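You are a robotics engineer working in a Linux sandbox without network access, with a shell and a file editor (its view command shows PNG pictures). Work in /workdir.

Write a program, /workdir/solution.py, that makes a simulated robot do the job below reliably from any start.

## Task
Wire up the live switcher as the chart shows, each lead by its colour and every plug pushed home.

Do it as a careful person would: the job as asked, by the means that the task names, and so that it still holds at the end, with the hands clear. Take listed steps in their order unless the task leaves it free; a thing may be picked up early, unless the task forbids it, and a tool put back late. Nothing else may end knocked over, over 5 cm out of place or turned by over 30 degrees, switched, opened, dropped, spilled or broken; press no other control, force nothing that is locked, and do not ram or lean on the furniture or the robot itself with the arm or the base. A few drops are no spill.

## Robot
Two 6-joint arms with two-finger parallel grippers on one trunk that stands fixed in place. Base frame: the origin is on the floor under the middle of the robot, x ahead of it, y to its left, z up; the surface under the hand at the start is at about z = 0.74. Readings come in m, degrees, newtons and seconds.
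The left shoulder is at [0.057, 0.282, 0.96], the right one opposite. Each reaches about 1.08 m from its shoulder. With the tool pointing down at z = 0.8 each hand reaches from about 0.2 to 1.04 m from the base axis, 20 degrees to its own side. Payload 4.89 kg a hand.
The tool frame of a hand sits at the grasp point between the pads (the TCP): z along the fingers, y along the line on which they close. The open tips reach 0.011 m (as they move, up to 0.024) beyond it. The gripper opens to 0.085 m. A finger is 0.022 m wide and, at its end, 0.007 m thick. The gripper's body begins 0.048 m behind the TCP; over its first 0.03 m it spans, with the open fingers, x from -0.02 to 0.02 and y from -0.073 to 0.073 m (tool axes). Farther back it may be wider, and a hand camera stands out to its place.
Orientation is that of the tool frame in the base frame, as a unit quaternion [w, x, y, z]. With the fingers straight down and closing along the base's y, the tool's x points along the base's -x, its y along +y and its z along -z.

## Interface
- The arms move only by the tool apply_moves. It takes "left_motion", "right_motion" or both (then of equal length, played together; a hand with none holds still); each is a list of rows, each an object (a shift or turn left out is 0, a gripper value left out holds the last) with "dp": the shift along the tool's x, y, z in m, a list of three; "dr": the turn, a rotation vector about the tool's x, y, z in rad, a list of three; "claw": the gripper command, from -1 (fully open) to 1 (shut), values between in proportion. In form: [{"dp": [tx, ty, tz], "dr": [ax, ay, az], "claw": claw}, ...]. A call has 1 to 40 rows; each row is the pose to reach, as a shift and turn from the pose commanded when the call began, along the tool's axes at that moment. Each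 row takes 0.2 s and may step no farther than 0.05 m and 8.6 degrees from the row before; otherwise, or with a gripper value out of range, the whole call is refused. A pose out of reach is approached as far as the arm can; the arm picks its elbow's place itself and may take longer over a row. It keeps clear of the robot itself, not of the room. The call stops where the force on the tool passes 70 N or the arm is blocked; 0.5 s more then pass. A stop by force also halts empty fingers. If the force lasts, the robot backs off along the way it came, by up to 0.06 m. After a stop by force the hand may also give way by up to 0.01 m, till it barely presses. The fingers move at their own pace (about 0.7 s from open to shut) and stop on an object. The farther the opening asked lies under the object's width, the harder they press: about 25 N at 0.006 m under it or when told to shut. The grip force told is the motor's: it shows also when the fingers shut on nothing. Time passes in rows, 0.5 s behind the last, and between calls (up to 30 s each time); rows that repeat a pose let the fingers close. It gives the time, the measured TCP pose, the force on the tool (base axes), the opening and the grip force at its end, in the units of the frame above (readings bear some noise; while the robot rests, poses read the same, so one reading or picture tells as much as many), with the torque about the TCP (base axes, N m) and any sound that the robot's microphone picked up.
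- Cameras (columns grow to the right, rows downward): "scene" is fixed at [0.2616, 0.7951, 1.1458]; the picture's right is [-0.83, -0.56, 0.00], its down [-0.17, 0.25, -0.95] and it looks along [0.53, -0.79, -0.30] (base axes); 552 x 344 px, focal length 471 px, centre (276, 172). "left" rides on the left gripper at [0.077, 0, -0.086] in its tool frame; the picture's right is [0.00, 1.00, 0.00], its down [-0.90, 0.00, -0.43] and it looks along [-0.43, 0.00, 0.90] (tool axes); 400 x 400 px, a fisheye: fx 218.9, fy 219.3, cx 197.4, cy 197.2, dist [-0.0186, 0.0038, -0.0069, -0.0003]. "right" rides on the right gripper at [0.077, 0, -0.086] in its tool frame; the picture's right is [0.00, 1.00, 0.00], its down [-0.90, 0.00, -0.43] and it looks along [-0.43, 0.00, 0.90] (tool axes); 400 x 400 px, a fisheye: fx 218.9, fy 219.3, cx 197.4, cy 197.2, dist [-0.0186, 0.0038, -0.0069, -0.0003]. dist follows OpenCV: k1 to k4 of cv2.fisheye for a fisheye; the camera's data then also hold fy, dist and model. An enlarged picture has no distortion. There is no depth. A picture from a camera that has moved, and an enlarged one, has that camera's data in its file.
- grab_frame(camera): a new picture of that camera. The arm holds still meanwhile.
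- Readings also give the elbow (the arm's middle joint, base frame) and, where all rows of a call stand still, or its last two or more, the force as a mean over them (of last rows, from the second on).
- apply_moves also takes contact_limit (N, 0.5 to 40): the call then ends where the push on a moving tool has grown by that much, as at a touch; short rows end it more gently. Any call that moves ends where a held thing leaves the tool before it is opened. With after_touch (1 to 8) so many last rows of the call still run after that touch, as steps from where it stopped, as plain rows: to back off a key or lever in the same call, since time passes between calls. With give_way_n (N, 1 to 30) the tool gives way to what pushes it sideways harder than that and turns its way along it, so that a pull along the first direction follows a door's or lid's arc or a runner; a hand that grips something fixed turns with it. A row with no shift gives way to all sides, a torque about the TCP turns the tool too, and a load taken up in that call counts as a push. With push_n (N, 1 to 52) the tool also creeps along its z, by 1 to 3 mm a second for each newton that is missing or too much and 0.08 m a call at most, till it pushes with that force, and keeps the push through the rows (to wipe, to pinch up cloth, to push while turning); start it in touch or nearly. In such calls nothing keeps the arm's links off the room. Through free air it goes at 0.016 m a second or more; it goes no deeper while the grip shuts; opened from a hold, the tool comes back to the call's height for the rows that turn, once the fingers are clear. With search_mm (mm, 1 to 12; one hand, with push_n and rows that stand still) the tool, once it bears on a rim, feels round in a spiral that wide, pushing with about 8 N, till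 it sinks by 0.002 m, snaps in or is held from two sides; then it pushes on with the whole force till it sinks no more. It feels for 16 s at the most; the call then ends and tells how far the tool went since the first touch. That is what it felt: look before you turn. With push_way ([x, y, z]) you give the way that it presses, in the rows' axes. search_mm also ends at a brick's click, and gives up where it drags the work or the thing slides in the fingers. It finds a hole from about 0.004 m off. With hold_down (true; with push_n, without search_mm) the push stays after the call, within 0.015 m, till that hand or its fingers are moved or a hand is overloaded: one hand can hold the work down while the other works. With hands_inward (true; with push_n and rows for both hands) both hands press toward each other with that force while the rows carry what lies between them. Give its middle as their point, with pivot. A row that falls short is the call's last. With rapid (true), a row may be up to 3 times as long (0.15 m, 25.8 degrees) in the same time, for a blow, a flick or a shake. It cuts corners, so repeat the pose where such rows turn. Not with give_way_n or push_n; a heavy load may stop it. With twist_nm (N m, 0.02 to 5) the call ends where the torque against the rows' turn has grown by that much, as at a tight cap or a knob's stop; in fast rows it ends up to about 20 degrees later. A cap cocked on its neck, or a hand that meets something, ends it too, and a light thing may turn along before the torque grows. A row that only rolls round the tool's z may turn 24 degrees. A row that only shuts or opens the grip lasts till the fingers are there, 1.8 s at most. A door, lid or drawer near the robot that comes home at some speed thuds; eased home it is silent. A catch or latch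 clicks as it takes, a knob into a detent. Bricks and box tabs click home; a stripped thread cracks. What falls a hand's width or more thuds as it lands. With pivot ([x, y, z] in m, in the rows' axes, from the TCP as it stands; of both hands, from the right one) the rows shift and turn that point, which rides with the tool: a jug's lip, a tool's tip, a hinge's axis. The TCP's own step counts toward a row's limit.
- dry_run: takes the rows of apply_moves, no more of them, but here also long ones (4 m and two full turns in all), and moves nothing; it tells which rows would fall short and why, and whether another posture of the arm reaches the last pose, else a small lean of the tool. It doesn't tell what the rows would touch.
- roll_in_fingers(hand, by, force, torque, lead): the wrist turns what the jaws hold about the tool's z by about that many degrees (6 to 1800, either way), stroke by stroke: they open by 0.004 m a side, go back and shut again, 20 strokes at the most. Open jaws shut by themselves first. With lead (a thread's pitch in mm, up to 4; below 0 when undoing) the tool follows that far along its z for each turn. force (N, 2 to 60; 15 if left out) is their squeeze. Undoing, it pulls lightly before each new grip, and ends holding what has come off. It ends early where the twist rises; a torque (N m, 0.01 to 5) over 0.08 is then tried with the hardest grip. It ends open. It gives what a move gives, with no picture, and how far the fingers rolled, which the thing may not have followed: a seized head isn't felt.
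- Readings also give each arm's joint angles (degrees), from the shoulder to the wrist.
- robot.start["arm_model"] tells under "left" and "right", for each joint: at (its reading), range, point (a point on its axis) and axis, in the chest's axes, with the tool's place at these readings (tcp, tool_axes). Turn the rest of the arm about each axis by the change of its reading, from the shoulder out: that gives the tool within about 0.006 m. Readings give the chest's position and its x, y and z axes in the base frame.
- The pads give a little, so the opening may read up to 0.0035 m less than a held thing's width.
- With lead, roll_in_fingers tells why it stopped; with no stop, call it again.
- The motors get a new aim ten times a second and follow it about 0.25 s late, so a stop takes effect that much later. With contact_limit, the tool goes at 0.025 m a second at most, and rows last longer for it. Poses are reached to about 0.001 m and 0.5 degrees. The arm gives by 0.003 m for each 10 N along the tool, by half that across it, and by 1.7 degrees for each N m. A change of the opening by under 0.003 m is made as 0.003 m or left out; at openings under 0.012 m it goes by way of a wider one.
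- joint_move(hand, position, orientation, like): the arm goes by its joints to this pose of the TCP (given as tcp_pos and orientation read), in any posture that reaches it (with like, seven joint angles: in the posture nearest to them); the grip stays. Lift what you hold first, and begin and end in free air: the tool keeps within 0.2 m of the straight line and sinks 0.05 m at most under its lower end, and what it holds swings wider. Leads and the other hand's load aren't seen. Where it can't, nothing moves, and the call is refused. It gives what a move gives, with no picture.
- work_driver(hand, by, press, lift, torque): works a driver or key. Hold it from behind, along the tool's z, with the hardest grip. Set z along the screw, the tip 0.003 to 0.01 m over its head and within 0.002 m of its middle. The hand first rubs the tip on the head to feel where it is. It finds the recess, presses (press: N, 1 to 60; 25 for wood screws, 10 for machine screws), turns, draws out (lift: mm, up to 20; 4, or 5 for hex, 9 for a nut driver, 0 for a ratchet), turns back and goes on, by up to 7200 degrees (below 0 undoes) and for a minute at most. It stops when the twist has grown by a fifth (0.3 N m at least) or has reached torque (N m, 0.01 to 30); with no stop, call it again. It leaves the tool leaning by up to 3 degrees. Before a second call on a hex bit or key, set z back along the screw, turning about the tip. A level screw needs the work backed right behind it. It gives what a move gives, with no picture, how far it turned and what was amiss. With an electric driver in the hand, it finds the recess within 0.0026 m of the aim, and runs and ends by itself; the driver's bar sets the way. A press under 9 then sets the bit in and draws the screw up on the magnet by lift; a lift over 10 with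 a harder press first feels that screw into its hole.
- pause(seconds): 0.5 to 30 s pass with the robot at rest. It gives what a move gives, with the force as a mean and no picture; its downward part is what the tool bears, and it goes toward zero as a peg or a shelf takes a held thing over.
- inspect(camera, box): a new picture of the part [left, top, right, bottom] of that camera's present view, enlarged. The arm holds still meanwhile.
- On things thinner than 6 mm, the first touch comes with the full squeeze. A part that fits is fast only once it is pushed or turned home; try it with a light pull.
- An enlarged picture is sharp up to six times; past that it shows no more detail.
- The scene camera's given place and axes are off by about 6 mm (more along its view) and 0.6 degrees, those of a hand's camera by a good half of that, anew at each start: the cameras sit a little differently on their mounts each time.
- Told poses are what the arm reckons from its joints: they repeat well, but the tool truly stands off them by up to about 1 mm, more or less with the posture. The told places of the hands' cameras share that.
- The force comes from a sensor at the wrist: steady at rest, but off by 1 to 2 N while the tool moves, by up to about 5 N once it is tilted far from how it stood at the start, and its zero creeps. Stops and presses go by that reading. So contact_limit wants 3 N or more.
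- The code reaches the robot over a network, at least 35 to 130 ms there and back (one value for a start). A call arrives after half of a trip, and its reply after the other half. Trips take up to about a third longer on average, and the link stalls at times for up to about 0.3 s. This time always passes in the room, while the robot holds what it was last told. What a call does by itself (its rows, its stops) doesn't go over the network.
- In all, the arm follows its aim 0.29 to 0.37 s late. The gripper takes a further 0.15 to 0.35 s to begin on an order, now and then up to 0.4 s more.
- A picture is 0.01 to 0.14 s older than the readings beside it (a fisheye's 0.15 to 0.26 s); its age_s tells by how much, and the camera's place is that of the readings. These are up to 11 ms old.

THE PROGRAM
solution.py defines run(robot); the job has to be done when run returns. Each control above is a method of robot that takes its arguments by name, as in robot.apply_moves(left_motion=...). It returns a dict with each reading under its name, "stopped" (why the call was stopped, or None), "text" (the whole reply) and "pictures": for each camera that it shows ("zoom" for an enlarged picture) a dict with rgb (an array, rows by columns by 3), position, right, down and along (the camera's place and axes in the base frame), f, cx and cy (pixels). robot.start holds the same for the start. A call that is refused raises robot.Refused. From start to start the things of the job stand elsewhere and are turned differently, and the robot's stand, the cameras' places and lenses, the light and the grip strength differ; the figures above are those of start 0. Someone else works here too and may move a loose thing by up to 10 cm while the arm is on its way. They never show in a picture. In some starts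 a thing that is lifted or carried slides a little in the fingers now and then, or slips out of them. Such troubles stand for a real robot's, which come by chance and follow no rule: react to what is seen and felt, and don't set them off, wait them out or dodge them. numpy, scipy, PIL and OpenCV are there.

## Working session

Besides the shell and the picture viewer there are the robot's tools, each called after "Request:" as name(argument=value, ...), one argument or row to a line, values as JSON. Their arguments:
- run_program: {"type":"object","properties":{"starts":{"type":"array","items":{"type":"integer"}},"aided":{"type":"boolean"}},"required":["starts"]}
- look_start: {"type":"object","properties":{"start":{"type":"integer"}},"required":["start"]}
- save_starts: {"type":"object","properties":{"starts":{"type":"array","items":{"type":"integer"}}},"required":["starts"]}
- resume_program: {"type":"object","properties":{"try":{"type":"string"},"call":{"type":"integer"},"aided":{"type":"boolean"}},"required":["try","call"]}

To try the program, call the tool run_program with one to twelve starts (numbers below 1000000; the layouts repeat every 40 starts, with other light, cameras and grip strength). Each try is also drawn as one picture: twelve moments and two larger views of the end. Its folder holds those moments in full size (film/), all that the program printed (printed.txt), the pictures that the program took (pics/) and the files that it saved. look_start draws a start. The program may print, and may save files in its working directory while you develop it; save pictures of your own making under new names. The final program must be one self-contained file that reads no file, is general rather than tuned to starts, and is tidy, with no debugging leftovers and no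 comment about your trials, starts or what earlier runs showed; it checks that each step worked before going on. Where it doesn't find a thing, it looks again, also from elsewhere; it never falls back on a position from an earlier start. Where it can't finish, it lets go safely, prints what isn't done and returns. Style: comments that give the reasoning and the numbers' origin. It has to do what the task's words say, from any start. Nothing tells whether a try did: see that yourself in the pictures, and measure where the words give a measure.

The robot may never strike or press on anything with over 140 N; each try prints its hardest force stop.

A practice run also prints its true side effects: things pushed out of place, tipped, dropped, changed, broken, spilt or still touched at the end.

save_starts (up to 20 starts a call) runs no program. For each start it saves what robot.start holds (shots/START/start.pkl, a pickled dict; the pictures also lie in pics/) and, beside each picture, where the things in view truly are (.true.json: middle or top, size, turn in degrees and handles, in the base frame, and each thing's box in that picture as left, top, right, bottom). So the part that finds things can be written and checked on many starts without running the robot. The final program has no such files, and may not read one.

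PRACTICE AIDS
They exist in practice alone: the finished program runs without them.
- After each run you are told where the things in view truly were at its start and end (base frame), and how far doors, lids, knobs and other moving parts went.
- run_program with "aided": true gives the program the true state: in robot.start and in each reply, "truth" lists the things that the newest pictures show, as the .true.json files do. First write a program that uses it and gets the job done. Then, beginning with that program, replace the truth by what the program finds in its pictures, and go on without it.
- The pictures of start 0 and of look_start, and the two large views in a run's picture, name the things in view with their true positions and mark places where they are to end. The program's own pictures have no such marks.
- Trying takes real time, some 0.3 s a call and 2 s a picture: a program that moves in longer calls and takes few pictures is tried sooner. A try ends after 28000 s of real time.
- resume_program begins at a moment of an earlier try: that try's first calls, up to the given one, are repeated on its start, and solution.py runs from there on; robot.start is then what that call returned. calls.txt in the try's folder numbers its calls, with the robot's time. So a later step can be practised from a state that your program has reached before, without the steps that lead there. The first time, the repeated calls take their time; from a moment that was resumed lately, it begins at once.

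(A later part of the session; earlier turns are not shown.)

Request:
run_program(
  starts=[40000,40001,40002,40003,40004,40005,40006,40007,40008,40009],
)

```text
start 40000: the program ran to its end; ended at 567 s after 328 calls; force stops 0; side effects: none; picture: runs/067_start40000/film.png
truly, at the start (base frame, m): yellow lead middle [0.72, 0.262, 0.743]; yellow plug middle [0.843, 0.443, 0.746], turned -97.0 degrees; yellow plug middle [0.792, 0.056, 0.746], turned -97.0 degrees; green lead middle [0.66, 0.249, 0.744]; green plug middle [0.749, 0.338, 0.747], turned -101.0 degrees; green plug middle [0.723, 0.132, 0.747], turned -101.0 degrees; blue lead middle [0.65, -0.238, 0.743]; blue plug middle [0.694, -0.024, 0.746], turned -74.0 degrees; blue plug middle [0.799, -0.399, 0.746], turned -75.0 degrees; orange lead middle [0.679, -0.197, 0.743]; orange plug middle [0.772, -0.116, 0.745], turned -108.0 degrees; orange plug middle [0.712, -0.318, 0.745], turned -108.0 degrees; desk microphone middle [0.897, 0.172, 0.872], turned -86.0 degrees
truly, at the end (base frame, m): yellow lead middle [0.723, 0.137, 0.757]; yellow plug middle [0.835, 0.314, 0.78], turned -90.0 degrees; yellow plug middle [0.834, -0.041, 0.78], turned -90.0 degrees; green lead middle [0.743, 0.118, 0.767]; green plug middle [0.836, 0.168, 0.78], turned -86.0 degrees; green plug middle [0.845, 0.084, 0.78], turned -89.0 degrees; blue lead middle [0.708, -0.225, 0.757]; blue plug middle [0.834, -0.083, 0.779], turned -91.0 degrees; blue plug middle [0.834, -0.371, 0.78], turned -89.0 degrees; orange lead middle [0.748, -0.17, 0.767]; orange plug middle [0.834, -0.125, 0.78], turned -92.0 degrees; orange plug middle [0.833, -0.223, 0.78], turned -89.0 degrees; desk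 microphone middle [0.911, 0.173, 0.872], turned -86.0 degrees; remote camera middle [0.921, 0.315, 0.817], turned -90.0 degrees; recorder middle [0.92, -0.224, 0.775], turned -91.0 degrees; monitor middle [0.92, -0.37, 0.842], turned -90.0 degrees
chart: CAMERA OUT - yellow - SWITCHER CAM 2
chart: RECORDER USB - orange - SWITCHER USB
chart: MICROPHONE OUT - green - SWITCHER MIC
chart: MONITOR IN - blue - SWITCHER OUT
done: every plug is home

start 40001: the program ran to its end; ended at 566 s after 331 calls; force stops 0; side effects: none; picture: runs/067_start40001/film.png
truly, at the start (base frame, m): yellow lead middle [0.646, 0.283, 0.743]; yellow plug middle [0.733, 0.483, 0.746], turned -87.0 degrees; yellow plug middle [0.756, 0.094, 0.746], turned -87.0 degrees; green lead middle [0.678, 0.297, 0.743]; green plug middle [0.773, 0.386, 0.747], turned -101.0 degrees; green plug middle [0.734, 0.18, 0.747], turned -101.0 degrees; blue lead middle [0.671, -0.179, 0.743]; blue plug middle [0.791, 0.004, 0.746], turned -97.0 degrees; blue plug middle [0.745, -0.384, 0.746], turned -97.0 degrees; orange lead middle [0.723, -0.18, 0.743]; orange plug middle [0.773, -0.067, 0.745], turned -82.0 degrees; orange plug middle [0.804, -0.275, 0.745], turned -82.0 degrees; monitor middle [0.919, -0.27, 0.842], turned -90.0 degrees; recorder middle [0.919, -0.125, 0.775], turned -90.0 degrees; remote camera middle [0.92, 0.411, 0.817], turned -90.0 degrees; desk microphone middle [0.902, 0.286, 0.872], turned -92.0 degrees
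truly, at the end (base frame, m): yellow lead middle [0.722, 0.235, 0.757]; yellow plug middle [0.834, 0.411, 0.78], turned -90.0 degrees; yellow plug middle [0.834, 0.058, 0.78], turned -90.0 degrees; green lead middle [0.742, 0.233, 0.769]; green plug middle [0.833, 0.287, 0.78], turned -92.0 degrees; green plug middle [0.845, 0.184, 0.78], turned -90.0 degrees; blue lead middle [0.707, -0.125, 0.758]; blue plug middle [0.834, 0.017, 0.78], turned -90.0 degrees; blue plug middle [0.834, -0.27, 0.78], turned -90.0 degrees; orange lead middle [0.748, -0.073, 0.769]; orange plug middle [0.834, -0.025, 0.78], turned -91.0 degrees; orange plug middle [0.834, -0.125, 0.78], turned -90.0 degrees; desk microphone middle [0.908, 0.285, 0.872], turned -92.0 degrees; remote camera middle [0.92, 0.411, 0.817], turned -90.0 degrees; recorder middle [0.92, -0.125, 0.775], turned -90.0 degrees; monitor middle [0.92, -0.27, 0.842], turned -90.0 degrees
chart: CAMERA OUT - yellow - SWITCHER CAM 2
chart: RECORDER USB - orange - SWITCHER USB
chart: MICROPHONE OUT - green - SWITCHER MIC
chart: MONITOR IN - blue - SWITCHER OUT
done: every plug is home

start 40002: the program ran to its end; ended at 613 s after 329 calls; force stops 0; side effects: none; picture: runs/067_start40002/film.png
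truly, at the start (base frame, m): yellow lead middle [0.67, 0.136, 0.743]; yellow plug middle [0.804, 0.309, 0.746], turned -101.0 degrees; yellow plug middle [0.729, -0.074, 0.746], turned -101.0 degrees; green lead middle [0.743, 0.149, 0.743]; green plug middle [0.835, 0.241, 0.747], turned -99.0 degrees; green plug middle [0.803, 0.033, 0.747], turned -99.0 degrees; blue lead middle [0.669, -0.328, 0.743]; blue plug middle [0.779, -0.139, 0.746], turned -94.0 degrees; blue plug middle [0.755, -0.529, 0.746], turned -93.0 degrees; orange lead middle [0.703, -0.336, 0.743]; orange plug middle [0.772, -0.233, 0.745], turned -92.0 degrees; orange plug middle [0.766, -0.443, 0.745], turned -92.0 degrees; monitor middle [0.97, -0.47, 0.842], turned -90.0 degrees; recorder middle [0.953, -0.317, 0.775], turned -91.0 degrees
truly, at the end (base frame, m): yellow lead middle [0.773, 0.037, 0.757]; yellow plug middle [0.884, 0.215, 0.78], turned -90.0 degrees; yellow plug middle [0.884, -0.141, 0.78], turned -89.0 degrees; green lead middle [0.785, 0.015, 0.77]; green plug middle [0.869, 0.069, 0.78], turned -87.0 degrees; green plug middle [0.895, -0.015, 0.78], turned -89.0 degrees; blue lead middle [0.757, -0.323, 0.757]; blue plug middle [0.884, -0.182, 0.779], turned -92.0 degrees; blue plug middle [0.882, -0.47, 0.78], turned -89.0 degrees; orange lead middle [0.797, -0.266, 0.767]; orange plug middle [0.884, -0.224, 0.78], turned -91.0 degrees; orange plug middle [0.882, -0.316, 0.78], turned -90.0 degrees; desk microphone middle [0.944, 0.073, 0.872], turned -87.0 degrees; remote camera middle [0.97, 0.215, 0.817], turned -90.0 degrees; recorder middle [0.968, -0.317, 0.775], turned -91.0 degrees; monitor middle [0.97, -0.47, 0.842], turned -90.0 degrees
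chart: CAMERA OUT - yellow - SWITCHER CAM 2
chart: RECORDER USB - orange - SWITCHER USB
chart: MICROPHONE OUT - green - SWITCHER MIC
chart: MONITOR IN - blue - SWITCHER OUT
done: every plug is home

start 40003: the program ran to its end; ended at 675 s after 394 calls; force stops 0; side effects: none; picture: runs/067_start40003/film.png
truly, at the start (base frame, m): yellow lead middle [0.73, 0.214, 0.743]; yellow plug middle [0.862, 0.387, 0.746], turned -101.0 degrees; yellow plug middle [0.787, 0.006, 0.746], turned -99.0 degrees; green lead middle [0.713, 0.135, 0.748]; green plug middle [0.748, 0.267, 0.748], turned -65.0 degrees; green plug middle [0.817, 0.07, 0.747], turned -62.0 degrees; blue lead middle [0.65, -0.298, 0.743]; blue plug middle [0.759, -0.109, 0.746], turned -93.0 degrees; blue plug middle [0.736, -0.498, 0.746], turned -93.0 degrees; orange lead middle [0.701, -0.347, 0.743]; orange plug middle [0.735, -0.228, 0.745], turned -74.0 degrees; orange plug middle [0.794, -0.429, 0.745], turned -74.0 degrees
truly, at the end (base frame, m): yellow lead middle [0.723, 0.087, 0.757]; yellow plug middle [0.835, 0.265, 0.78], turned -90.0 degrees; yellow plug middle [0.834, -0.091, 0.78], turned -90.0 degrees; green lead middle [0.747, 0.076, 0.768]; green plug middle [0.845, 0.121, 0.78], turned -91.0 degrees; green plug middle [0.845, 0.034, 0.78], turned -89.0 degrees; blue lead middle [0.707, -0.275, 0.758]; blue plug middle [0.834, -0.133, 0.78], turned -90.0 degrees; blue plug middle [0.834, -0.42, 0.78], turned -90.0 degrees; orange lead middle [0.749, -0.223, 0.767]; orange plug middle [0.834, -0.175, 0.78], turned -91.0 degrees; orange plug middle [0.834, -0.275, 0.78], turned -90.0 degrees; desk microphone middle [0.921, 0.121, 0.872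], turned -90.0 degrees; remote camera middle [0.921, 0.265, 0.817], turned -90.0 degrees; recorder middle [0.92, -0.275, 0.775], turned -90.0 degrees; monitor middle [0.92, -0.42, 0.842], turned -90.0 degrees
chart: CAMERA OUT - yellow - SWITCHER CAM 2
chart: RECORDER USB - orange - SWITCHER USB
chart: MICROPHONE OUT - green - SWITCHER MIC
chart: MONITOR IN - blue - SWITCHER OUT
done: every plug is home

start 40004: the program ran to its end; ended at 596 s after 340 calls; force stops 0; side effects: none; picture: runs/067_start40004/film.png
truly, at the start (base frame, m): yellow lead middle [0.684, 0.317, 0.743]; yellow plug middle [0.814, 0.493, 0.746], turned -99.0 degrees; yellow plug middle [0.755, 0.108, 0.746], turned -100.0 degrees; green lead middle [0.683, 0.282, 0.743]; green plug middle [0.772, 0.378, 0.747], turned -97.0 degrees; green plug middle [0.746, 0.169, 0.747], turned -96.0 degrees; blue lead middle [0.632, -0.149, 0.743]; blue plug middle [0.75, 0.034, 0.746], turned -96.0 degrees; blue plug middle [0.708, -0.354, 0.746], turned -96.0 degrees; orange lead middle [0.713, -0.111, 0.743]; orange plug middle [0.803, -0.026, 0.745], turned -104.0 degrees; orange plug middle [0.751, -0.229, 0.745], turned -104.0 degrees; desk microphone middle [0.913, 0.234, 0.872], turned -91.0 degrees; remote camera middle [0.92, 0.365, 0.817], turned -90.0 degrees
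truly, at the end (base frame, m): yellow lead middle [0.724, 0.186, 0.757]; yellow plug middle [0.834, 0.365, 0.78], turned -90.0 degrees; yellow plug middle [0.834, 0.008, 0.78], turned -90.0 degrees; green lead middle [0.747, 0.185, 0.771]; green plug middle [0.843, 0.235, 0.78], turned -92.0 degrees; green plug middle [0.845, 0.134, 0.78], turned -90.0 degrees; blue lead middle [0.707, -0.174, 0.757]; blue plug middle [0.834, -0.033, 0.779], turned -91.0 degrees; blue plug middle [0.834, -0.32, 0.78], turned -90.0 degrees; orange lead middle [0.749, -0.123, 0.767]; orange plug middle [0.834, -0.075, 0.78], turned -91.0 degrees; orange plug middle [0.834, -0.175, 0.78], turned -90.0 degrees; desk microphone middle [0.92, 0.233, 0.872], turned -91.0 degrees; remote camera middle [0.92, 0.365, 0.817], turned -90.0 degrees; recorder middle [0.92, -0.175, 0.775], turned -90.0 degrees; monitor middle [0.92, -0.32, 0.842], turned -90.0 degrees
chart: CAMERA OUT - yellow - SWITCHER CAM 2
chart: RECORDER USB - orange - SWITCHER USB
chart: MICROPHONE OUT - green - SWITCHER MIC
chart: MONITOR IN - blue - SWITCHER OUT
done: every plug is home

start 40005: the program ran to its end; ended at 566 s after 331 calls; force stops 0; side effects: none; picture: runs/067_start40005/film.png
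truly, at the start (base frame, m): yellow lead middle [0.681, 0.229, 0.743]; yellow plug middle [0.809, 0.4, 0.746], turned -101.0 degrees; yellow plug middle [0.761, 0.024, 0.746], turned -101.0 degrees; green lead middle [0.703, 0.26, 0.743]; green plug middle [0.799, 0.35, 0.747], turned -99.0 degrees; green plug middle [0.758, 0.143, 0.747], turned -100.0 degrees; blue lead middle [0.663, -0.241, 0.743]; blue plug middle [0.79, -0.062, 0.746], turned -100.0 degrees; blue plug middle [0.723, -0.447, 0.746], turned -98.0 degrees; orange lead middle [0.685, -0.242, 0.745]; orange plug middle [0.71, -0.121, 0.746], turned -71.0 degrees; orange plug middle [0.783, -0.322, 0.745], turned -74.0 degrees; remote camera middle [0.919, 0.307, 0.817], turned -88.0 degrees; desk microphone middle [0.888, 0.173, 0.872], turned -88.0 degrees; monitor middle [0.919, -0.37, 0.842], turned -90.0 degrees; recorder middle [0.913, -0.222, 0.775], turned -89.0 degrees
truly, at the end (base frame, m): yellow lead middle [0.719, 0.129, 0.758]; yellow plug middle [0.833, 0.305, 0.78], turned -88.0 degrees; yellow plug middle [0.834, -0.041, 0.78], turned -90.0 degrees; green lead middle [0.747, 0.124, 0.77]; green plug middle [0.844, 0.172, 0.78], turned -89.0 degrees; green plug middle [0.845, 0.084, 0.78], turned -90.0 degrees; blue lead middle [0.707, -0.225, 0.758]; blue plug middle [0.834, -0.083, 0.78], turned -90.0 degrees; blue plug middle [0.834, -0.37, 0.78], turned -90.0 degrees; orange lead middle [0.746, -0.171, 0.768]; orange plug middle [0.834, -0.125, 0.78], turned -91.0 degrees; orange plug middle [0.83, -0.223, 0.78], turned -89.0 degrees; remote camera middle [0.919, 0.307, 0.817], turned -88.0 degrees; desk microphone middle [0.919, 0.175, 0.872], turned -88.0 degrees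; recorder middle [0.916, -0.221, 0.775], turned -89.0 degrees; monitor middle [0.92, -0.37, 0.842], turned -90.0 degrees
chart: CAMERA OUT - yellow - SWITCHER CAM 2
chart: RECORDER USB - orange - SWITCHER USB
chart: MICROPHONE OUT - green - SWITCHER MIC
chart: MONITOR IN - blue - SWITCHER OUT
done: every plug is home

start 40006: the program ran to its end; ended at 604 s after 354 calls; force stops 0; side effects: none; picture: runs/067_start40006/film.png
truly, at the start (base frame, m): yellow lead middle [0.623, 0.283, 0.743]; yellow plug middle [0.674, 0.496, 0.746], turned -77.0 degrees; yellow plug middle [0.764, 0.116, 0.746], turned -77.0 degrees; green lead middle [0.657, 0.307, 0.743]; green plug middle [0.722, 0.419, 0.747], turned -84.0 degrees; green plug middle [0.743, 0.21, 0.747], turned -84.0 degrees; blue lead middle [0.65, -0.185, 0.743]; blue plug middle [0.69, 0.029, 0.746], turned -74.0 degrees; blue plug middle [0.798, -0.346, 0.746], turned -74.0 degrees; orange lead middle [0.715, -0.039, 0.743]; orange plug middle [0.774, 0.074, 0.745], turned -89.0 degrees; orange plug middle [0.777, -0.136, 0.745], turned -89.0 degrees; remote camera middle [0.92, 0.415, 0.817], turned -90.0 degrees; desk microphone middle [0.92, 0.28, 0.872], turned -90.0 degrees; switcher middle [0.92, 0.08, 0.78], turned -90.0 degrees
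truly, at the end (base frame, m): yellow lead middle [0.724, 0.236, 0.756]; yellow plug middle [0.835, 0.415, 0.78], turned -90.0 degrees; yellow plug middle [0.834, 0.058, 0.779], turned -90.0 degrees; green lead middle [0.748, 0.231, 0.769]; green plug middle [0.845, 0.28, 0.78], turned -90.0 degrees; green plug middle [0.845, 0.184, 0.78], turned -89.0 degrees; blue lead middle [0.707, -0.125, 0.758]; blue plug middle [0.834, 0.016, 0.78], turned -90.0 degrees; blue plug middle [0.833, -0.27, 0.78], turned -90.0 degrees; orange lead middle [0.752, -0.09, 0.766]; orange plug middle [0.834, -0.025, 0.78], turned -91.0 degrees; orange plug middle [0.834, -0.125, 0.78], turned -89.0 degrees; desk microphone middle [0.921, 0.28, 0.872], turned -90.0 degrees; remote camera middle [0.921, 0.415, 0.817], turned -90.0 degrees; recorder middle [0.92, -0.125, 0.775], turned -90.0 degrees; monitor middle [0.919, -0.27, 0.842], turned -90.0 degrees
chart: CAMERA OUT - yellow - SWITCHER CAM 2
chart: RECORDER USB - orange - SWITCHER USB
chart: MICROPHONE OUT - green - SWITCHER MIC
chart: MONITOR IN - blue - SWITCHER OUT
done: every plug is home

start 40007: the program ran to its end; ended at 591 s after 345 calls; force stops 0; side effects: none; picture: runs/067_start40007/film.png
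truly, at the start (base frame, m): yellow lead middle [0.615, 0.136, 0.743]; yellow plug middle [0.72, 0.328, 0.746], turned -92.0 degrees; yellow plug middle [0.707, -0.062, 0.746], turned -92.0 degrees; green lead middle [0.673, 0.113, 0.743]; green plug middle [0.709, 0.238, 0.747], turned -70.0 degrees; green plug middle [0.781, 0.04, 0.747], turned -70.0 degrees; blue lead middle [0.681, -0.276, 0.744]; blue plug middle [0.789, -0.086, 0.746], turned -92.0 degrees; blue plug middle [0.768, -0.475, 0.746], turned -93.0 degrees; orange lead middle [0.677, -0.325, 0.744]; orange plug middle [0.692, -0.201, 0.746], turned -64.0 degrees; orange plug middle [0.782, -0.395, 0.745], turned -68.0 degrees; remote camera middle [0.92, 0.265, 0.817], turned -90.0 degrees; desk microphone middle [0.911, 0.137, 0.872], turned -89.0 degrees; monitor middle [0.919, -0.42, 0.842], turned -90.0 degrees; recorder middle [0.919, -0.275, 0.775], turned -90.0 degrees
truly, at the end (base frame, m): yellow lead middle [0.723, 0.087, 0.757]; yellow plug middle [0.833, 0.264, 0.78], turned -90.0 degrees; yellow plug middle [0.834, -0.091, 0.78], turned -90.0 degrees; green lead middle [0.748, 0.084, 0.77]; green plug middle [0.844, 0.137, 0.78], turned -90.0 degrees; green plug middle [0.845, 0.035, 0.78], turned -90.0 degrees; blue lead middle [0.724, -0.287, 0.756]; blue plug middle [0.834, -0.133, 0.78], turned -91.0 degrees; blue plug middle [0.834, -0.421, 0.78], turned -90.0 degrees; orange lead middle [0.75, -0.229, 0.762]; orange plug middle [0.834, -0.175, 0.78], turned -91.0 degrees; orange plug middle [0.834, -0.275, 0.78], turned -90.0 degrees; desk microphone middle [0.92, 0.138, 0.872], turned -89.0 degrees; remote camera middle [0.92, 0.264, 0.817], turned -90.0 degrees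; recorder middle [0.92, -0.275, 0.775], turned -90.0 degrees; monitor middle [0.92, -0.42, 0.842], turned -90.0 degrees
chart: CAMERA OUT - yellow - SWITCHER CAM 2
chart: RECORDER USB - orange - SWITCHER USB
chart: MICROPHONE OUT - green - SWITCHER MIC
chart: MONITOR IN - blue - SWITCHER OUT
done: every plug is home

start 40008: the program ran to its end; ended at 759 s after 430 calls; force stops 0; side effects: none; picture: runs/067_start40008/film.png
truly, at the start (base frame, m): yellow lead middle [0.763, 0.218, 0.744]; yellow plug middle [0.887, 0.392, 0.746], turned -98.0 degrees; yellow plug middle [0.847, 0.024, 0.746], turned -91.0 degrees; green lead middle [0.749, 0.187, 0.745]; green plug middle [0.863, 0.238, 0.747], turned -123.0 degrees; green plug middle [0.776, 0.066, 0.747], turned -110.0 degrees; blue lead middle [0.68, -0.269, 0.743]; blue plug middle [0.812, -0.095, 0.746], turned -100.0 degrees; blue plug middle [0.741, -0.479, 0.746], turned -100.0 degrees; orange lead middle [0.74, -0.311, 0.743]; orange plug middle [0.799, -0.202, 0.745], turned -86.0 degrees; orange plug middle [0.813, -0.411, 0.745], turned -86.0 degrees; remote camera middle [0.97, 0.265, 0.817], turned -90.0 degrees; desk microphone middle [0.938, 0.123, 0.872], turned -86.0 degrees
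truly, at the end (base frame, m): yellow lead middle [0.774, 0.087, 0.759]; yellow plug middle [0.884, 0.265, 0.78], turned -90.0 degrees; yellow plug middle [0.884, -0.09, 0.78], turned -90.0 degrees; green lead middle [0.796, 0.073, 0.767]; green plug middle [0.893, 0.12, 0.78], turned -87.0 degrees; green plug middle [0.895, 0.035, 0.78], turned -90.0 degrees; blue lead middle [0.757, -0.274, 0.758]; blue plug middle [0.884, -0.132, 0.78], turned -90.0 degrees; blue plug middle [0.884, -0.42, 0.78], turned -90.0 degrees; orange lead middle [0.797, -0.217, 0.767]; orange plug middle [0.883, -0.174, 0.78], turned -92.0 degrees; orange plug middle [0.883, -0.268, 0.78], turned -90.0 degrees; desk microphone middle [0.968, 0.124, 0.872], turned -87.0 degrees; remote camera middle [0.97, 0.265, 0.817], turned -90.0 degrees; recorder middle [0.969, -0.268, 0.775], turned -90.0 degrees; monitor middle [0.97, -0.42, 0.842], turned -90.0 degrees
chart: CAMERA OUT - yellow - SWITCHER CAM 2
chart: RECORDER USB - orange - SWITCHER USB
chart: MICROPHONE OUT - green - SWITCHER MIC
chart: MONITOR IN - blue - SWITCHER OUT
once more, as the right hand was stopped in row 5 (right hand): the held thing left the tool
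done: every plug is home

start 40009: the program ran to its end; ended at 555 s after 324 calls; force stops 0; side effects: none; picture: runs/067_start40009/film.png
truly, at the start (base frame, m): yellow lead middle [0.674, 0.206, 0.743]; yellow plug middle [0.768, 0.403, 0.746], turned -89.0 degrees; yellow plug middle [0.777, 0.013, 0.746], turned -89.0 degrees; green lead middle [0.68, 0.195, 0.743]; green plug middle [0.753, 0.303, 0.747], turned -88.0 degrees; green plug middle [0.76, 0.093, 0.747], turned -88.0 degrees; blue lead middle [0.683, -0.217, 0.743]; blue plug middle [0.794, -0.03, 0.746], turned -94.0 degrees; blue plug middle [0.767, -0.419, 0.746], turned -94.0 degrees; orange lead middle [0.697, -0.242, 0.743]; orange plug middle [0.774, -0.144, 0.745], turned -96.0 degrees; orange plug middle [0.752, -0.353, 0.745], turned -96.0 degrees
truly, at the end (base frame, m): yellow lead middle [0.723, 0.136, 0.757]; yellow plug middle [0.834, 0.314, 0.78], turned -90.0 degrees; yellow plug middle [0.834, -0.041, 0.78], turned -90.0 degrees; green lead middle [0.747, 0.131, 0.772]; green plug middle [0.845, 0.18, 0.78], turned -90.0 degrees; green plug middle [0.845, 0.084, 0.78], turned -89.0 degrees; blue lead middle [0.707, -0.225, 0.758]; blue plug middle [0.834, -0.083, 0.78], turned -90.0 degrees; blue plug middle [0.833, -0.37, 0.78], turned -90.0 degrees; orange lead middle [0.749, -0.173, 0.767]; orange plug middle [0.834, -0.125, 0.78], turned -91.0 degrees; orange plug middle [0.834, -0.226, 0.78], turned -89.0 degrees; desk microphone middle [0.921, 0.18, 0.872], turned -90.0 degrees; remote camera middle [0.92, 0.314, 0.817], turned -90.0 degrees; recorder middle [0.92, -0.225, 0.775], turned -90.0 degrees; monitor middle [0.919,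 -0.37, 0.842], turned -90.0 degrees
chart: CAMERA OUT - yellow - SWITCHER CAM 2
chart: RECORDER USB - orange - SWITCHER USB
chart: MICROPHONE OUT - green - SWITCHER MIC
chart: MONITOR IN - blue - SWITCHER OUT
done: every plug is home
```

Request:
run_program(
  starts=[40010,40011,40012,40013,40014,40015,40016,40017,40018,40019],
)

```text
start 40010: the program ran to its end; ended at 844 s after 464 calls; force stops 0; side effects: none; picture: runs/068_start40010/film.png
truly, at the start (base frame, m): yellow lead middle [0.684, 0.255, 0.744]; yellow plug middle [0.835, 0.426, 0.746], turned -100.0 degrees; yellow plug middle [0.764, 0.042, 0.746], turned -100.0 degrees; green lead middle [0.658, 0.192, 0.743]; green plug middle [0.716, 0.309, 0.747], turned -80.0 degrees; green plug middle [0.751, 0.102, 0.747], turned -80.0 degrees; blue lead middle [0.659, -0.275, 0.744]; blue plug middle [0.768, -0.083, 0.747], turned -92.0 degrees; blue plug middle [0.748, -0.472, 0.746], turned -92.0 degrees; orange lead middle [0.704, -0.113, 0.743]; orange plug middle [0.801, -0.036, 0.745], turned -109.0 degrees; orange plug middle [0.732, -0.234, 0.745], turned -109.0 degrees
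truly, at the end (base frame, m): yellow lead middle [0.742, 0.12, 0.762]; yellow plug middle [0.834, 0.314, 0.78], turned -90.0 degrees; yellow plug middle [0.834, -0.042, 0.78], turned -90.0 degrees; green lead middle [0.749, 0.135, 0.763]; green plug middle [0.844, 0.183, 0.78], turned -93.0 degrees; green plug middle [0.845, 0.084, 0.78], turned -89.0 degrees; blue lead middle [0.707, -0.224, 0.757]; blue plug middle [0.834, -0.083, 0.78], turned -90.0 degrees; blue plug middle [0.834, -0.37, 0.78], turned -90.0 degrees; orange lead middle [0.734, -0.158, 0.769]; orange plug middle [0.834, -0.125, 0.78], turned -92.0 degrees; orange plug middle [0.802, -0.216, 0.78], turned -91.0 degrees; recorder middle [0.888, -0.218, 0.775], turned -92.0 degrees; desk microphone middle [0.919, 0.18, 0.872], turned -92.0 degrees; remote camera middle [0.921, 0.315, 0.817], turned -90.0 degrees; monitor middle [0.92, -0.37, 0.842], turned -90.0 degrees
chart: CAMERA OUT - yellow - SWITCHER CAM 2
chart: RECORDER USB - orange - SWITCHER USB
chart: MICROPHONE OUT - green - SWITCHER MIC
chart: MONITOR IN - blue - SWITCHER OUT
once more, as the left hand was stopped in row 14 (left hand): the held thing left the tool
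done: every plug is home

start 40011: the program ran to its end; ended at 628 s after 357 calls; force stops 0; side effects: none; picture: runs/068_start40011/film.png
truly, at the start (base frame, m): yellow lead middle [0.691, 0.074, 0.743]; yellow plug middle [0.774, 0.276, 0.746], turned -86.0 degrees; yellow plug middle [0.804, -0.113, 0.746], turned -86.0 degrees; green lead middle [0.719, 0.114, 0.743]; green plug middle [0.785, 0.226, 0.747], turned -84.0 degrees; green plug middle [0.806, 0.017, 0.747], turned -84.0 degrees; blue lead middle [0.687, -0.37, 0.743]; blue plug middle [0.773, -0.17, 0.746], turned -87.0 degrees; blue plug middle [0.797, -0.559, 0.746], turned -87.0 degrees; orange lead middle [0.734, -0.296, 0.743]; orange plug middle [0.836, -0.226, 0.745], turned -114.0 degrees; orange plug middle [0.752, -0.419, 0.745], turned -114.0 degrees
truly, at the end (base frame, m): yellow lead middle [0.773, 0.036, 0.758]; yellow plug middle [0.884, 0.214, 0.78], turned -90.0 degrees; yellow plug middle [0.884, -0.141, 0.78], turned -90.0 degrees; green lead middle [0.797, 0.031, 0.768]; green plug middle [0.895, 0.08, 0.78], turned -90.0 degrees; green plug middle [0.894, -0.016, 0.78], turned -90.0 degrees; blue lead middle [0.757, -0.325, 0.758]; blue plug middle [0.884, -0.183, 0.78], turned -90.0 degrees; blue plug middle [0.884, -0.471, 0.78], turned -90.0 degrees; orange lead middle [0.799, -0.273, 0.767]; orange plug middle [0.884, -0.225, 0.78], turned -91.0 degrees; orange plug middle [0.884, -0.326, 0.78], turned -90.0 degrees; desk microphone middle [0.971, 0.08, 0.872], turned -90.0 degrees; remote camera middle [0.97, 0.215, 0.817], turned -90.0 degrees; recorder middle [0.97, -0.325, 0.775], turned -90.0 degrees; monitor middle [0.97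, -0.47, 0.842], turned -90.0 degrees
chart: CAMERA OUT - yellow - SWITCHER CAM 2
chart: RECORDER USB - orange - SWITCHER USB
chart: MICROPHONE OUT - green - SWITCHER MIC
chart: MONITOR IN - blue - SWITCHER OUT
done: every plug is home

start 40012: the program ran to its end; ended at 587 s after 341 calls; force stops 0; side effects: none; picture: runs/068_start40012/film.png
truly, at the start (base frame, m): yellow lead middle [0.631, 0.125, 0.743]; yellow plug middle [0.7, 0.333, 0.746], turned -82.0 degrees; yellow plug middle [0.756, -0.053, 0.746], turned -82.0 degrees; green lead middle [0.692, 0.094, 0.743]; green plug middle [0.752, 0.209, 0.747], turned -81.0 degrees; green plug middle [0.784, 0.002, 0.747], turned -81.0 degrees; blue lead middle [0.691, -0.31, 0.743]; blue plug middle [0.8, -0.121, 0.746], turned -94.0 degrees; blue plug middle [0.776, -0.511, 0.746], turned -94.0 degrees; orange lead middle [0.709, -0.314, 0.743]; orange plug middle [0.762, -0.202, 0.745], turned -83.0 degrees; orange plug middle [0.787, -0.411, 0.745], turned -83.0 degrees; recorder middle [0.894, -0.269, 0.775], turned -88.0 degrees; monitor middle [0.919, -0.42, 0.842], turned -90.0 degrees
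truly, at the end (base frame, m): yellow lead middle [0.723, 0.087, 0.757]; yellow plug middle [0.835, 0.265, 0.78], turned -90.0 degrees; yellow plug middle [0.834, -0.091, 0.78], turned -90.0 degrees; green lead middle [0.744, 0.074, 0.77]; green plug middle [0.84, 0.123, 0.78], turned -89.0 degrees; green plug middle [0.845, 0.035, 0.78], turned -90.0 degrees; blue lead middle [0.707, -0.274, 0.758]; blue plug middle [0.834, -0.133, 0.78], turned -90.0 degrees; blue plug middle [0.834, -0.42, 0.78], turned -90.0 degrees; orange lead middle [0.737, -0.217, 0.768]; orange plug middle [0.834, -0.175, 0.78], turned -91.0 degrees; orange plug middle [0.81, -0.273, 0.78], turned -87.0 degrees; recorder middle [0.896, -0.269, 0.775], turned -88.0 degrees; desk microphone middle [0.915, 0.124, 0.872], turned -89.0 degrees; remote camera middle [0.921, 0.265, 0.817], turned -90.0 degrees; monitor middle [0.92, -0.42, 0.842], turned -90.0 degrees
chart: CAMERA OUT - yellow - SWITCHER CAM 2
chart: RECORDER USB - orange - SWITCHER USB
chart: MICROPHONE OUT - green - SWITCHER MIC
chart: MONITOR IN - blue - SWITCHER OUT
done: every plug is home

start 40013: the program ran to its end; ended at 601 s after 346 calls; force stops 0; side effects: none; picture: runs/068_start40013/film.png
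truly, at the start (base frame, m): yellow lead middle [0.699, 0.219, 0.743]; yellow plug middle [0.796, 0.414, 0.746], turned -91.0 degrees; yellow plug middle [0.798, 0.025, 0.746], turned -91.0 degrees; green lead middle [0.701, 0.136, 0.745]; green plug middle [0.674, 0.256, 0.748], turned -44.0 degrees; green plug middle [0.827, 0.142, 0.747], turned -32.0 degrees; blue lead middle [0.678, -0.228, 0.743]; blue plug middle [0.784, -0.038, 0.746], turned -93.0 degrees; blue plug middle [0.766, -0.428, 0.746], turned -93.0 degrees; orange lead middle [0.702, -0.245, 0.743]; orange plug middle [0.777, -0.147, 0.745], turned -95.0 degrees; orange plug middle [0.758, -0.356, 0.745], turned -95.0 degrees; monitor middle [0.903, -0.375, 0.842], turned -94.0 degrees; recorder middle [0.919, -0.225, 0.775], turned -90.0 degrees; switcher middle [0.919, -0.02, 0.78], turned -90.0 degrees; remote camera middle [0.92, 0.315, 0.817], turned -90.0 degrees
truly, at the end (base frame, m): yellow lead middle [0.723, 0.137, 0.757]; yellow plug middle [0.834, 0.315, 0.78], turned -90.0 degrees; yellow plug middle [0.834, -0.041, 0.78], turned -90.0 degrees; green lead middle [0.747, 0.131, 0.771]; green plug middle [0.845, 0.18, 0.78], turned -90.0 degrees; green plug middle [0.845, 0.085, 0.78], turned -90.0 degrees; blue lead middle [0.698, -0.219, 0.758]; blue plug middle [0.834, -0.083, 0.78], turned -90.0 degrees; blue plug middle [0.817, -0.37, 0.78], turned -94.0 degrees; orange lead middle [0.749, -0.172, 0.767]; orange plug middle [0.834, -0.125, 0.78], turned -91.0 degrees; orange plug middle [0.834, -0.225, 0.78], turned -90.0 degrees; monitor middle [0.903, -0.375, 0.842], turned -94.0 degrees; desk microphone middle [0.921, 0.18, 0.872], turned -90.0 degrees; remote camera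 middle [0.92, 0.315, 0.817], turned -90.0 degrees; recorder middle [0.92, -0.225, 0.775], turned -90.0 degrees
chart: CAMERA OUT - yellow - SWITCHER CAM 2
chart: RECORDER USB - orange - SWITCHER USB
chart: MICROPHONE OUT - green - SWITCHER MIC
chart: MONITOR IN - blue - SWITCHER OUT
done: every plug is home

start 40014: the program ran to its end; ended at 601 s after 336 calls; force stops 0; side effects: none; picture: runs/068_start40014/film.png
truly, at the start (base frame, m): yellow lead middle [0.718, 0.156, 0.743]; yellow plug middle [0.849, 0.33, 0.746], turned -100.0 degrees; yellow plug middle [0.78, -0.053, 0.746], turned -100.0 degrees; green lead middle [0.743, 0.1, 0.743]; green plug middle [0.798, 0.217, 0.747], turned -79.0 degrees; green plug middle [0.837, 0.011, 0.747], turned -79.0 degrees; blue lead middle [0.696, -0.307, 0.743]; blue plug middle [0.779, -0.106, 0.746], turned -86.0 degrees; blue plug middle [0.809, -0.495, 0.746], turned -86.0 degrees; orange lead middle [0.75, -0.287, 0.743]; orange plug middle [0.809, -0.178, 0.745], turned -86.0 degrees; orange plug middle [0.823, -0.387, 0.745], turned -86.0 degrees
truly, at the end (base frame, m): yellow lead middle [0.773, 0.087, 0.757]; yellow plug middle [0.884, 0.265, 0.78], turned -90.0 degrees; yellow plug middle [0.884, -0.091, 0.78], turned -90.0 degrees; green lead middle [0.779, 0.061, 0.771]; green plug middle [0.855, 0.121, 0.78], turned -85.0 degrees; green plug middle [0.895, 0.035, 0.78], turned -89.0 degrees; blue lead middle [0.752, -0.276, 0.758]; blue plug middle [0.884, -0.133, 0.78], turned -90.0 degrees; blue plug middle [0.871, -0.429, 0.78], turned -91.0 degrees; orange lead middle [0.798, -0.222, 0.768]; orange plug middle [0.884, -0.174, 0.78], turned -91.0 degrees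; orange plug middle [0.884, -0.274, 0.78], turned -89.0 degrees; desk microphone middle [0.93, 0.127, 0.872], turned -85.0 degrees; monitor middle [0.957, -0.431, 0.842], turned -91.0 degrees; remote camera middle [0.97, 0.265, 0.817], turned -90.0 degrees; recorder middle [0.97, -0.273, 0.775], turned -90.0 degrees
chart: CAMERA OUT - yellow - SWITCHER CAM 2
chart: RECORDER USB - orange - SWITCHER USB
chart: MICROPHONE OUT - green - SWITCHER MIC
chart: MONITOR IN - blue - SWITCHER OUT
done: every plug is home

start 40015: the program ran to its end; ended at 581 s after 345 calls; force stops 0; side effects: none; picture: runs/068_start40015/film.png
truly, at the start (base frame, m): yellow lead middle [0.621, 0.191, 0.743]; yellow plug middle [0.757, 0.361, 0.746], turned -102.0 degrees; yellow plug middle [0.677, -0.02, 0.746], turned -102.0 degrees; green lead middle [0.67, 0.18, 0.743]; green plug middle [0.753, 0.28, 0.747], turned -93.0 degrees; green plug middle [0.741, 0.071, 0.747], turned -93.0 degrees; blue lead middle [0.653, -0.214, 0.743]; blue plug middle [0.783, -0.023, 0.746], turned -94.0 degrees; blue plug middle [0.754, -0.412, 0.746], turned -94.0 degrees; orange lead middle [0.67, -0.182, 0.743]; orange plug middle [0.765, -0.103, 0.745], turned -108.0 degrees; orange plug middle [0.7, -0.302, 0.745], turned -108.0 degrees; remote camera middle [0.92, 0.315, 0.817], turned -90.0 degrees; desk microphone middle [0.92, 0.18, 0.872], turned -90.0 degrees; monitor middle [0.917, -0.375, 0.842], turned -93.0 degrees
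truly, at the end (base frame, m): yellow lead middle [0.724, 0.137, 0.758]; yellow plug middle [0.834, 0.314, 0.78], turned -91.0 degrees; yellow plug middle [0.834, -0.041, 0.78], turned -90.0 degrees; green lead middle [0.747, 0.131, 0.77]; green plug middle [0.845, 0.18, 0.78], turned -90.0 degrees; green plug middle [0.845, 0.084, 0.78], turned -90.0 degrees; blue lead middle [0.696, -0.228, 0.758]; blue plug middle [0.834, -0.083, 0.78], turned -90.0 degrees; blue plug middle [0.831, -0.37, 0.78], turned -93.0 degrees; orange lead middle [0.748, -0.168, 0.768]; orange plug middle [0.834, -0.125, 0.78], turned -91.0 degrees; orange plug middle [0.834, -0.216, 0.78], turned -89.0 degrees; desk microphone middle [0.921, 0.179, 0.872], turned -90.0 degrees; remote camera middle [0.92, 0.314, 0.817], turned -90.0 degrees; monitor middle [0.917, -0.375, 0.842], turned -93.0 degrees; recorder middle [0.92, -0.216, 0.775], turned -90.0 degrees
chart: CAMERA OUT - yellow - SWITCHER CAM 2
chart: RECORDER USB - orange - SWITCHER USB
chart: MICROPHONE OUT - green - SWITCHER MIC
chart: MONITOR IN - blue - SWITCHER OUT
done: every plug is home

start 40016: the program ran to its end; ended at 557 s after 334 calls; force stops 0; side effects: none; picture: runs/068_start40016/film.png
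truly, at the start (base frame, m): yellow lead middle [0.694, 0.244, 0.744]; yellow plug middle [0.814, 0.427, 0.746], turned -97.0 degrees; yellow plug middle [0.766, 0.04, 0.746], turned -96.0 degrees; green lead middle [0.642, 0.218, 0.746]; green plug middle [0.71, 0.323, 0.748], turned -90.0 degrees; green plug middle [0.73, 0.127, 0.747], turned -81.0 degrees; blue lead middle [0.676, -0.221, 0.743]; blue plug middle [0.763, -0.022, 0.746], turned -87.0 degrees; blue plug middle [0.781, -0.412, 0.746], turned -88.0 degrees; orange lead middle [0.665, -0.236, 0.747]; orange plug middle [0.708, -0.132, 0.746], turned -86.0 degrees; orange plug middle [0.756, -0.298, 0.745], turned -58.0 degrees; recorder middle [0.893, -0.223, 0.775], turned -92.0 degrees
truly, at the end (base frame, m): yellow lead middle [0.732, 0.146, 0.759]; yellow plug middle [0.834, 0.322, 0.78], turned -91.0 degrees; yellow plug middle [0.834, -0.041, 0.78], turned -90.0 degrees; green lead middle [0.749, 0.128, 0.762]; green plug middle [0.845, 0.179, 0.78], turned -90.0 degrees; green plug middle [0.845, 0.085, 0.78], turned -89.0 degrees; blue lead middle [0.707, -0.225, 0.757]; blue plug middle [0.834, -0.083, 0.78], turned -90.0 degrees; blue plug middle [0.834, -0.37, 0.78], turned -90.0 degrees; orange lead middle [0.748, -0.169, 0.768]; orange plug middle [0.834, -0.125, 0.78], turned -91.0 degrees; orange plug middle [0.833, -0.222, 0.78], turned -91.0 degrees; desk microphone middle [0.92, 0.179, 0.872], turned -90.0 degrees; remote camera middle [0.92, 0.321, 0.817], turned -91.0 degrees; recorder middle [0.919, -0.224, 0.775], turned -91.0 degrees; monitor middle [0.92, -0.37, 0.842], turned -90.0 degrees
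chart: CAMERA OUT - yellow - SWITCHER CAM 2
chart: RECORDER USB - orange - SWITCHER USB
chart: MICROPHONE OUT - green - SWITCHER MIC
chart: MONITOR IN - blue - SWITCHER OUT
done: every plug is home

start 40017: the program ran to its end; ended at 559 s after 349 calls; force stops 0; side effects: none; picture: runs/068_start40017/film.png
truly, at the start (base frame, m): yellow lead middle [0.61, 0.188, 0.743]; yellow plug middle [0.729, 0.371, 0.746], turned -96.0 degrees; yellow plug middle [0.687, -0.017, 0.746], turned -96.0 degrees; green lead middle [0.694, 0.136, 0.743]; green plug middle [0.763, 0.246, 0.747], turned -86.0 degrees; green plug middle [0.778, 0.037, 0.747], turned -86.0 degrees; blue lead middle [0.663, -0.294, 0.743]; blue plug middle [0.729, -0.085, 0.746], turned -81.0 degrees; blue plug middle [0.793, -0.47, 0.746], turned -81.0 degrees; orange lead middle [0.69, -0.251, 0.743]; orange plug middle [0.785, -0.173, 0.745], turned -109.0 degrees; orange plug middle [0.719, -0.373, 0.745], turned -110.0 degrees; remote camera middle [0.917, 0.321, 0.817], turned -89.0 degrees; desk microphone middle [0.914, 0.183, 0.872], turned -83.0 degrees
truly, at the end (base frame, m): yellow lead middle [0.724, 0.138, 0.758]; yellow plug middle [0.833, 0.319, 0.78], turned -89.0 degrees; yellow plug middle [0.834, -0.041, 0.78], turned -90.0 degrees; green lead middle [0.745, 0.124, 0.769]; green plug middle [0.841, 0.177, 0.78], turned -85.0 degrees; green plug middle [0.845, 0.084, 0.78], turned -90.0 degrees; blue lead middle [0.702, -0.224, 0.758]; blue plug middle [0.834, -0.083, 0.78], turned -90.0 degrees; blue plug middle [0.822, -0.373, 0.78], turned -90.0 degrees; orange lead middle [0.748, -0.173, 0.769]; orange plug middle [0.834, -0.125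, 0.78], turned -91.0 degrees; orange plug middle [0.834, -0.226, 0.78], turned -89.0 degrees; desk microphone middle [0.916, 0.184, 0.872], turned -84.0 degrees; monitor middle [0.908, -0.374, 0.842], turned -90.0 degrees; remote camera middle [0.919, 0.321, 0.817], turned -89.0 degrees; recorder middle [0.92, -0.225, 0.775], turned -90.0 degrees
chart: CAMERA OUT - yellow - SWITCHER CAM 2
chart: RECORDER USB - orange - SWITCHER USB
chart: MICROPHONE OUT - green - SWITCHER MIC
chart: MONITOR IN - blue - SWITCHER OUT
done: every plug is home

start 40018: the program ran to its end; ended at 596 s after 324 calls; force stops 0; side effects: none; picture: runs/068_start40018/film.png
truly, at the start (base frame, m): yellow lead middle [0.625, 0.194, 0.743]; yellow plug middle [0.686, 0.404, 0.746], turned -79.0 degrees; yellow plug middle [0.758, 0.021, 0.746], turned -79.0 degrees; green lead middle [0.675, 0.219, 0.743]; green plug middle [0.756, 0.321, 0.747], turned -92.0 degrees; green plug middle [0.748, 0.111, 0.747], turned -92.0 degrees; blue lead middle [0.617, -0.228, 0.743]; blue plug middle [0.76, -0.064, 0.746], turned -104.0 degrees; blue plug middle [0.663, -0.442, 0.746], turned -104.0 degrees; orange lead middle [0.687, -0.243, 0.743]; orange plug middle [0.75, -0.137, 0.745], turned -89.0 degrees; orange plug middle [0.755, -0.347, 0.745], turned -89.0 degrees; remote camera middle [0.917, 0.306, 0.817], turned -92.0 degrees; desk microphone middle [0.92, 0.18, 0.872], turned -90.0 degrees
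truly, at the end (base frame, m): yellow lead middle [0.72, 0.135, 0.757]; yellow plug middle [0.831, 0.309, 0.78], turned -92.0 degrees; yellow plug middle [0.834, -0.041, 0.78], turned -90.0 degrees; green lead middle [0.747, 0.131, 0.77]; green plug middle [0.845, 0.18, 0.78], turned -90.0 degrees; green plug middle [0.845, 0.085, 0.78], turned -90.0 degrees; blue lead middle [0.707, -0.225, 0.758]; blue plug middle [0.834, -0.083, 0.78], turned -90.0 degrees; blue plug middle [0.835, -0.37, 0.78], turned -90.0 degrees; orange lead middle [0.749, -0.173, 0.767]; orange plug middle [0.834, -0.125, 0.78], turned -91.0 degrees; orange plug middle [0.834, -0.225, 0.78], turned -90.0 degrees; remote camera middle [0.917, 0.306, 0.817], turned -92.0 degrees; desk microphone middle [0.92, 0.18, 0.872], turned -90.0 degrees; recorder middle [0.92, -0.225, 0.775], turned -90.0 degrees; monitor middle [0.921, -0.37, 0.842], turned -90.0 degrees
chart: CAMERA OUT - yellow - SWITCHER CAM 2
chart: RECORDER USB - orange - SWITCHER USB
chart: MICROPHONE OUT - green - SWITCHER MIC
chart: MONITOR IN - blue - SWITCHER OUT
done: every plug is home

start 40019: the program ran to its end; ended at 606 s after 340 calls; force stops 0; side effects: none; picture: runs/068_start40019/film.png
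truly, at the start (base frame, m): yellow lead middle [0.588, 0.135, 0.724]; yellow plug middle [0.686, 0.326, 0.748], turned -87.0 degrees; yellow plug middle [0.684, -0.06, 0.748], turned -95.0 degrees; green lead middle [0.716, 0.142, 0.743]; green plug middle [0.788, 0.25, 0.747], turned -88.0 degrees; green plug middle [0.797, 0.04, 0.747], turned -88.0 degrees; blue lead middle [0.69, -0.352, 0.744]; blue plug middle [0.783, -0.156, 0.746], turned -91.0 degrees; blue plug middle [0.784, -0.546, 0.746], turned -90.0 degrees; orange lead middle [0.69, -0.31, 0.744]; orange plug middle [0.742, -0.205, 0.746], turned -89.0 degrees; orange plug middle [0.771, -0.404, 0.745], turned -83.0 degrees; recorder middle [0.907, -0.268, 0.775], turned -91.0 degrees; monitor middle [0.919, -0.42, 0.842], turned -90.0 degrees; desk microphone middle [0.885, 0.133, 0.872], turned -84.0 degrees
truly, at the end (base frame, m): yellow lead middle [0.723, 0.087, 0.757]; yellow plug middle [0.835, 0.264, 0.78], turned -90.0 degrees; yellow plug middle [0.834, -0.091, 0.78], turned -90.0 degrees; green lead middle [0.745, 0.074, 0.77]; green plug middle [0.842, 0.128, 0.78], turned -85.0 degrees; green plug middle [0.844, 0.034, 0.78], turned -89.0 degrees; blue lead middle [0.713, -0.293, 0.757]; blue plug middle [0.834, -0.133, 0.78], turned -90.0 degrees; blue plug middle [0.834, -0.42, 0.78], turned -90.0 degrees; orange lead middle [0.743, -0.217, 0.765]; orange plug middle [0.834, -0.175, 0.78], turned -91.0 degrees; orange plug middle [0.824, -0.267, 0.78], turned -91.0 degrees; desk microphone middle [0.917, 0.135, 0.872], turned -84.0 degrees; recorder middle [0.91, -0.268, 0.775], turned -91.0 degrees; remote camera middle [0.921, 0.265, 0.817], turned -90.0 degrees; monitor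 middle [0.92, -0.42, 0.842], turned -90.0 degrees
chart: CAMERA OUT - yellow - SWITCHER CAM 2
chart: RECORDER USB - orange - SWITCHER USB
chart: MICROPHONE OUT - green - SWITCHER MIC
chart: MONITOR IN - blue - SWITCHER OUT
done: every plug is home
```

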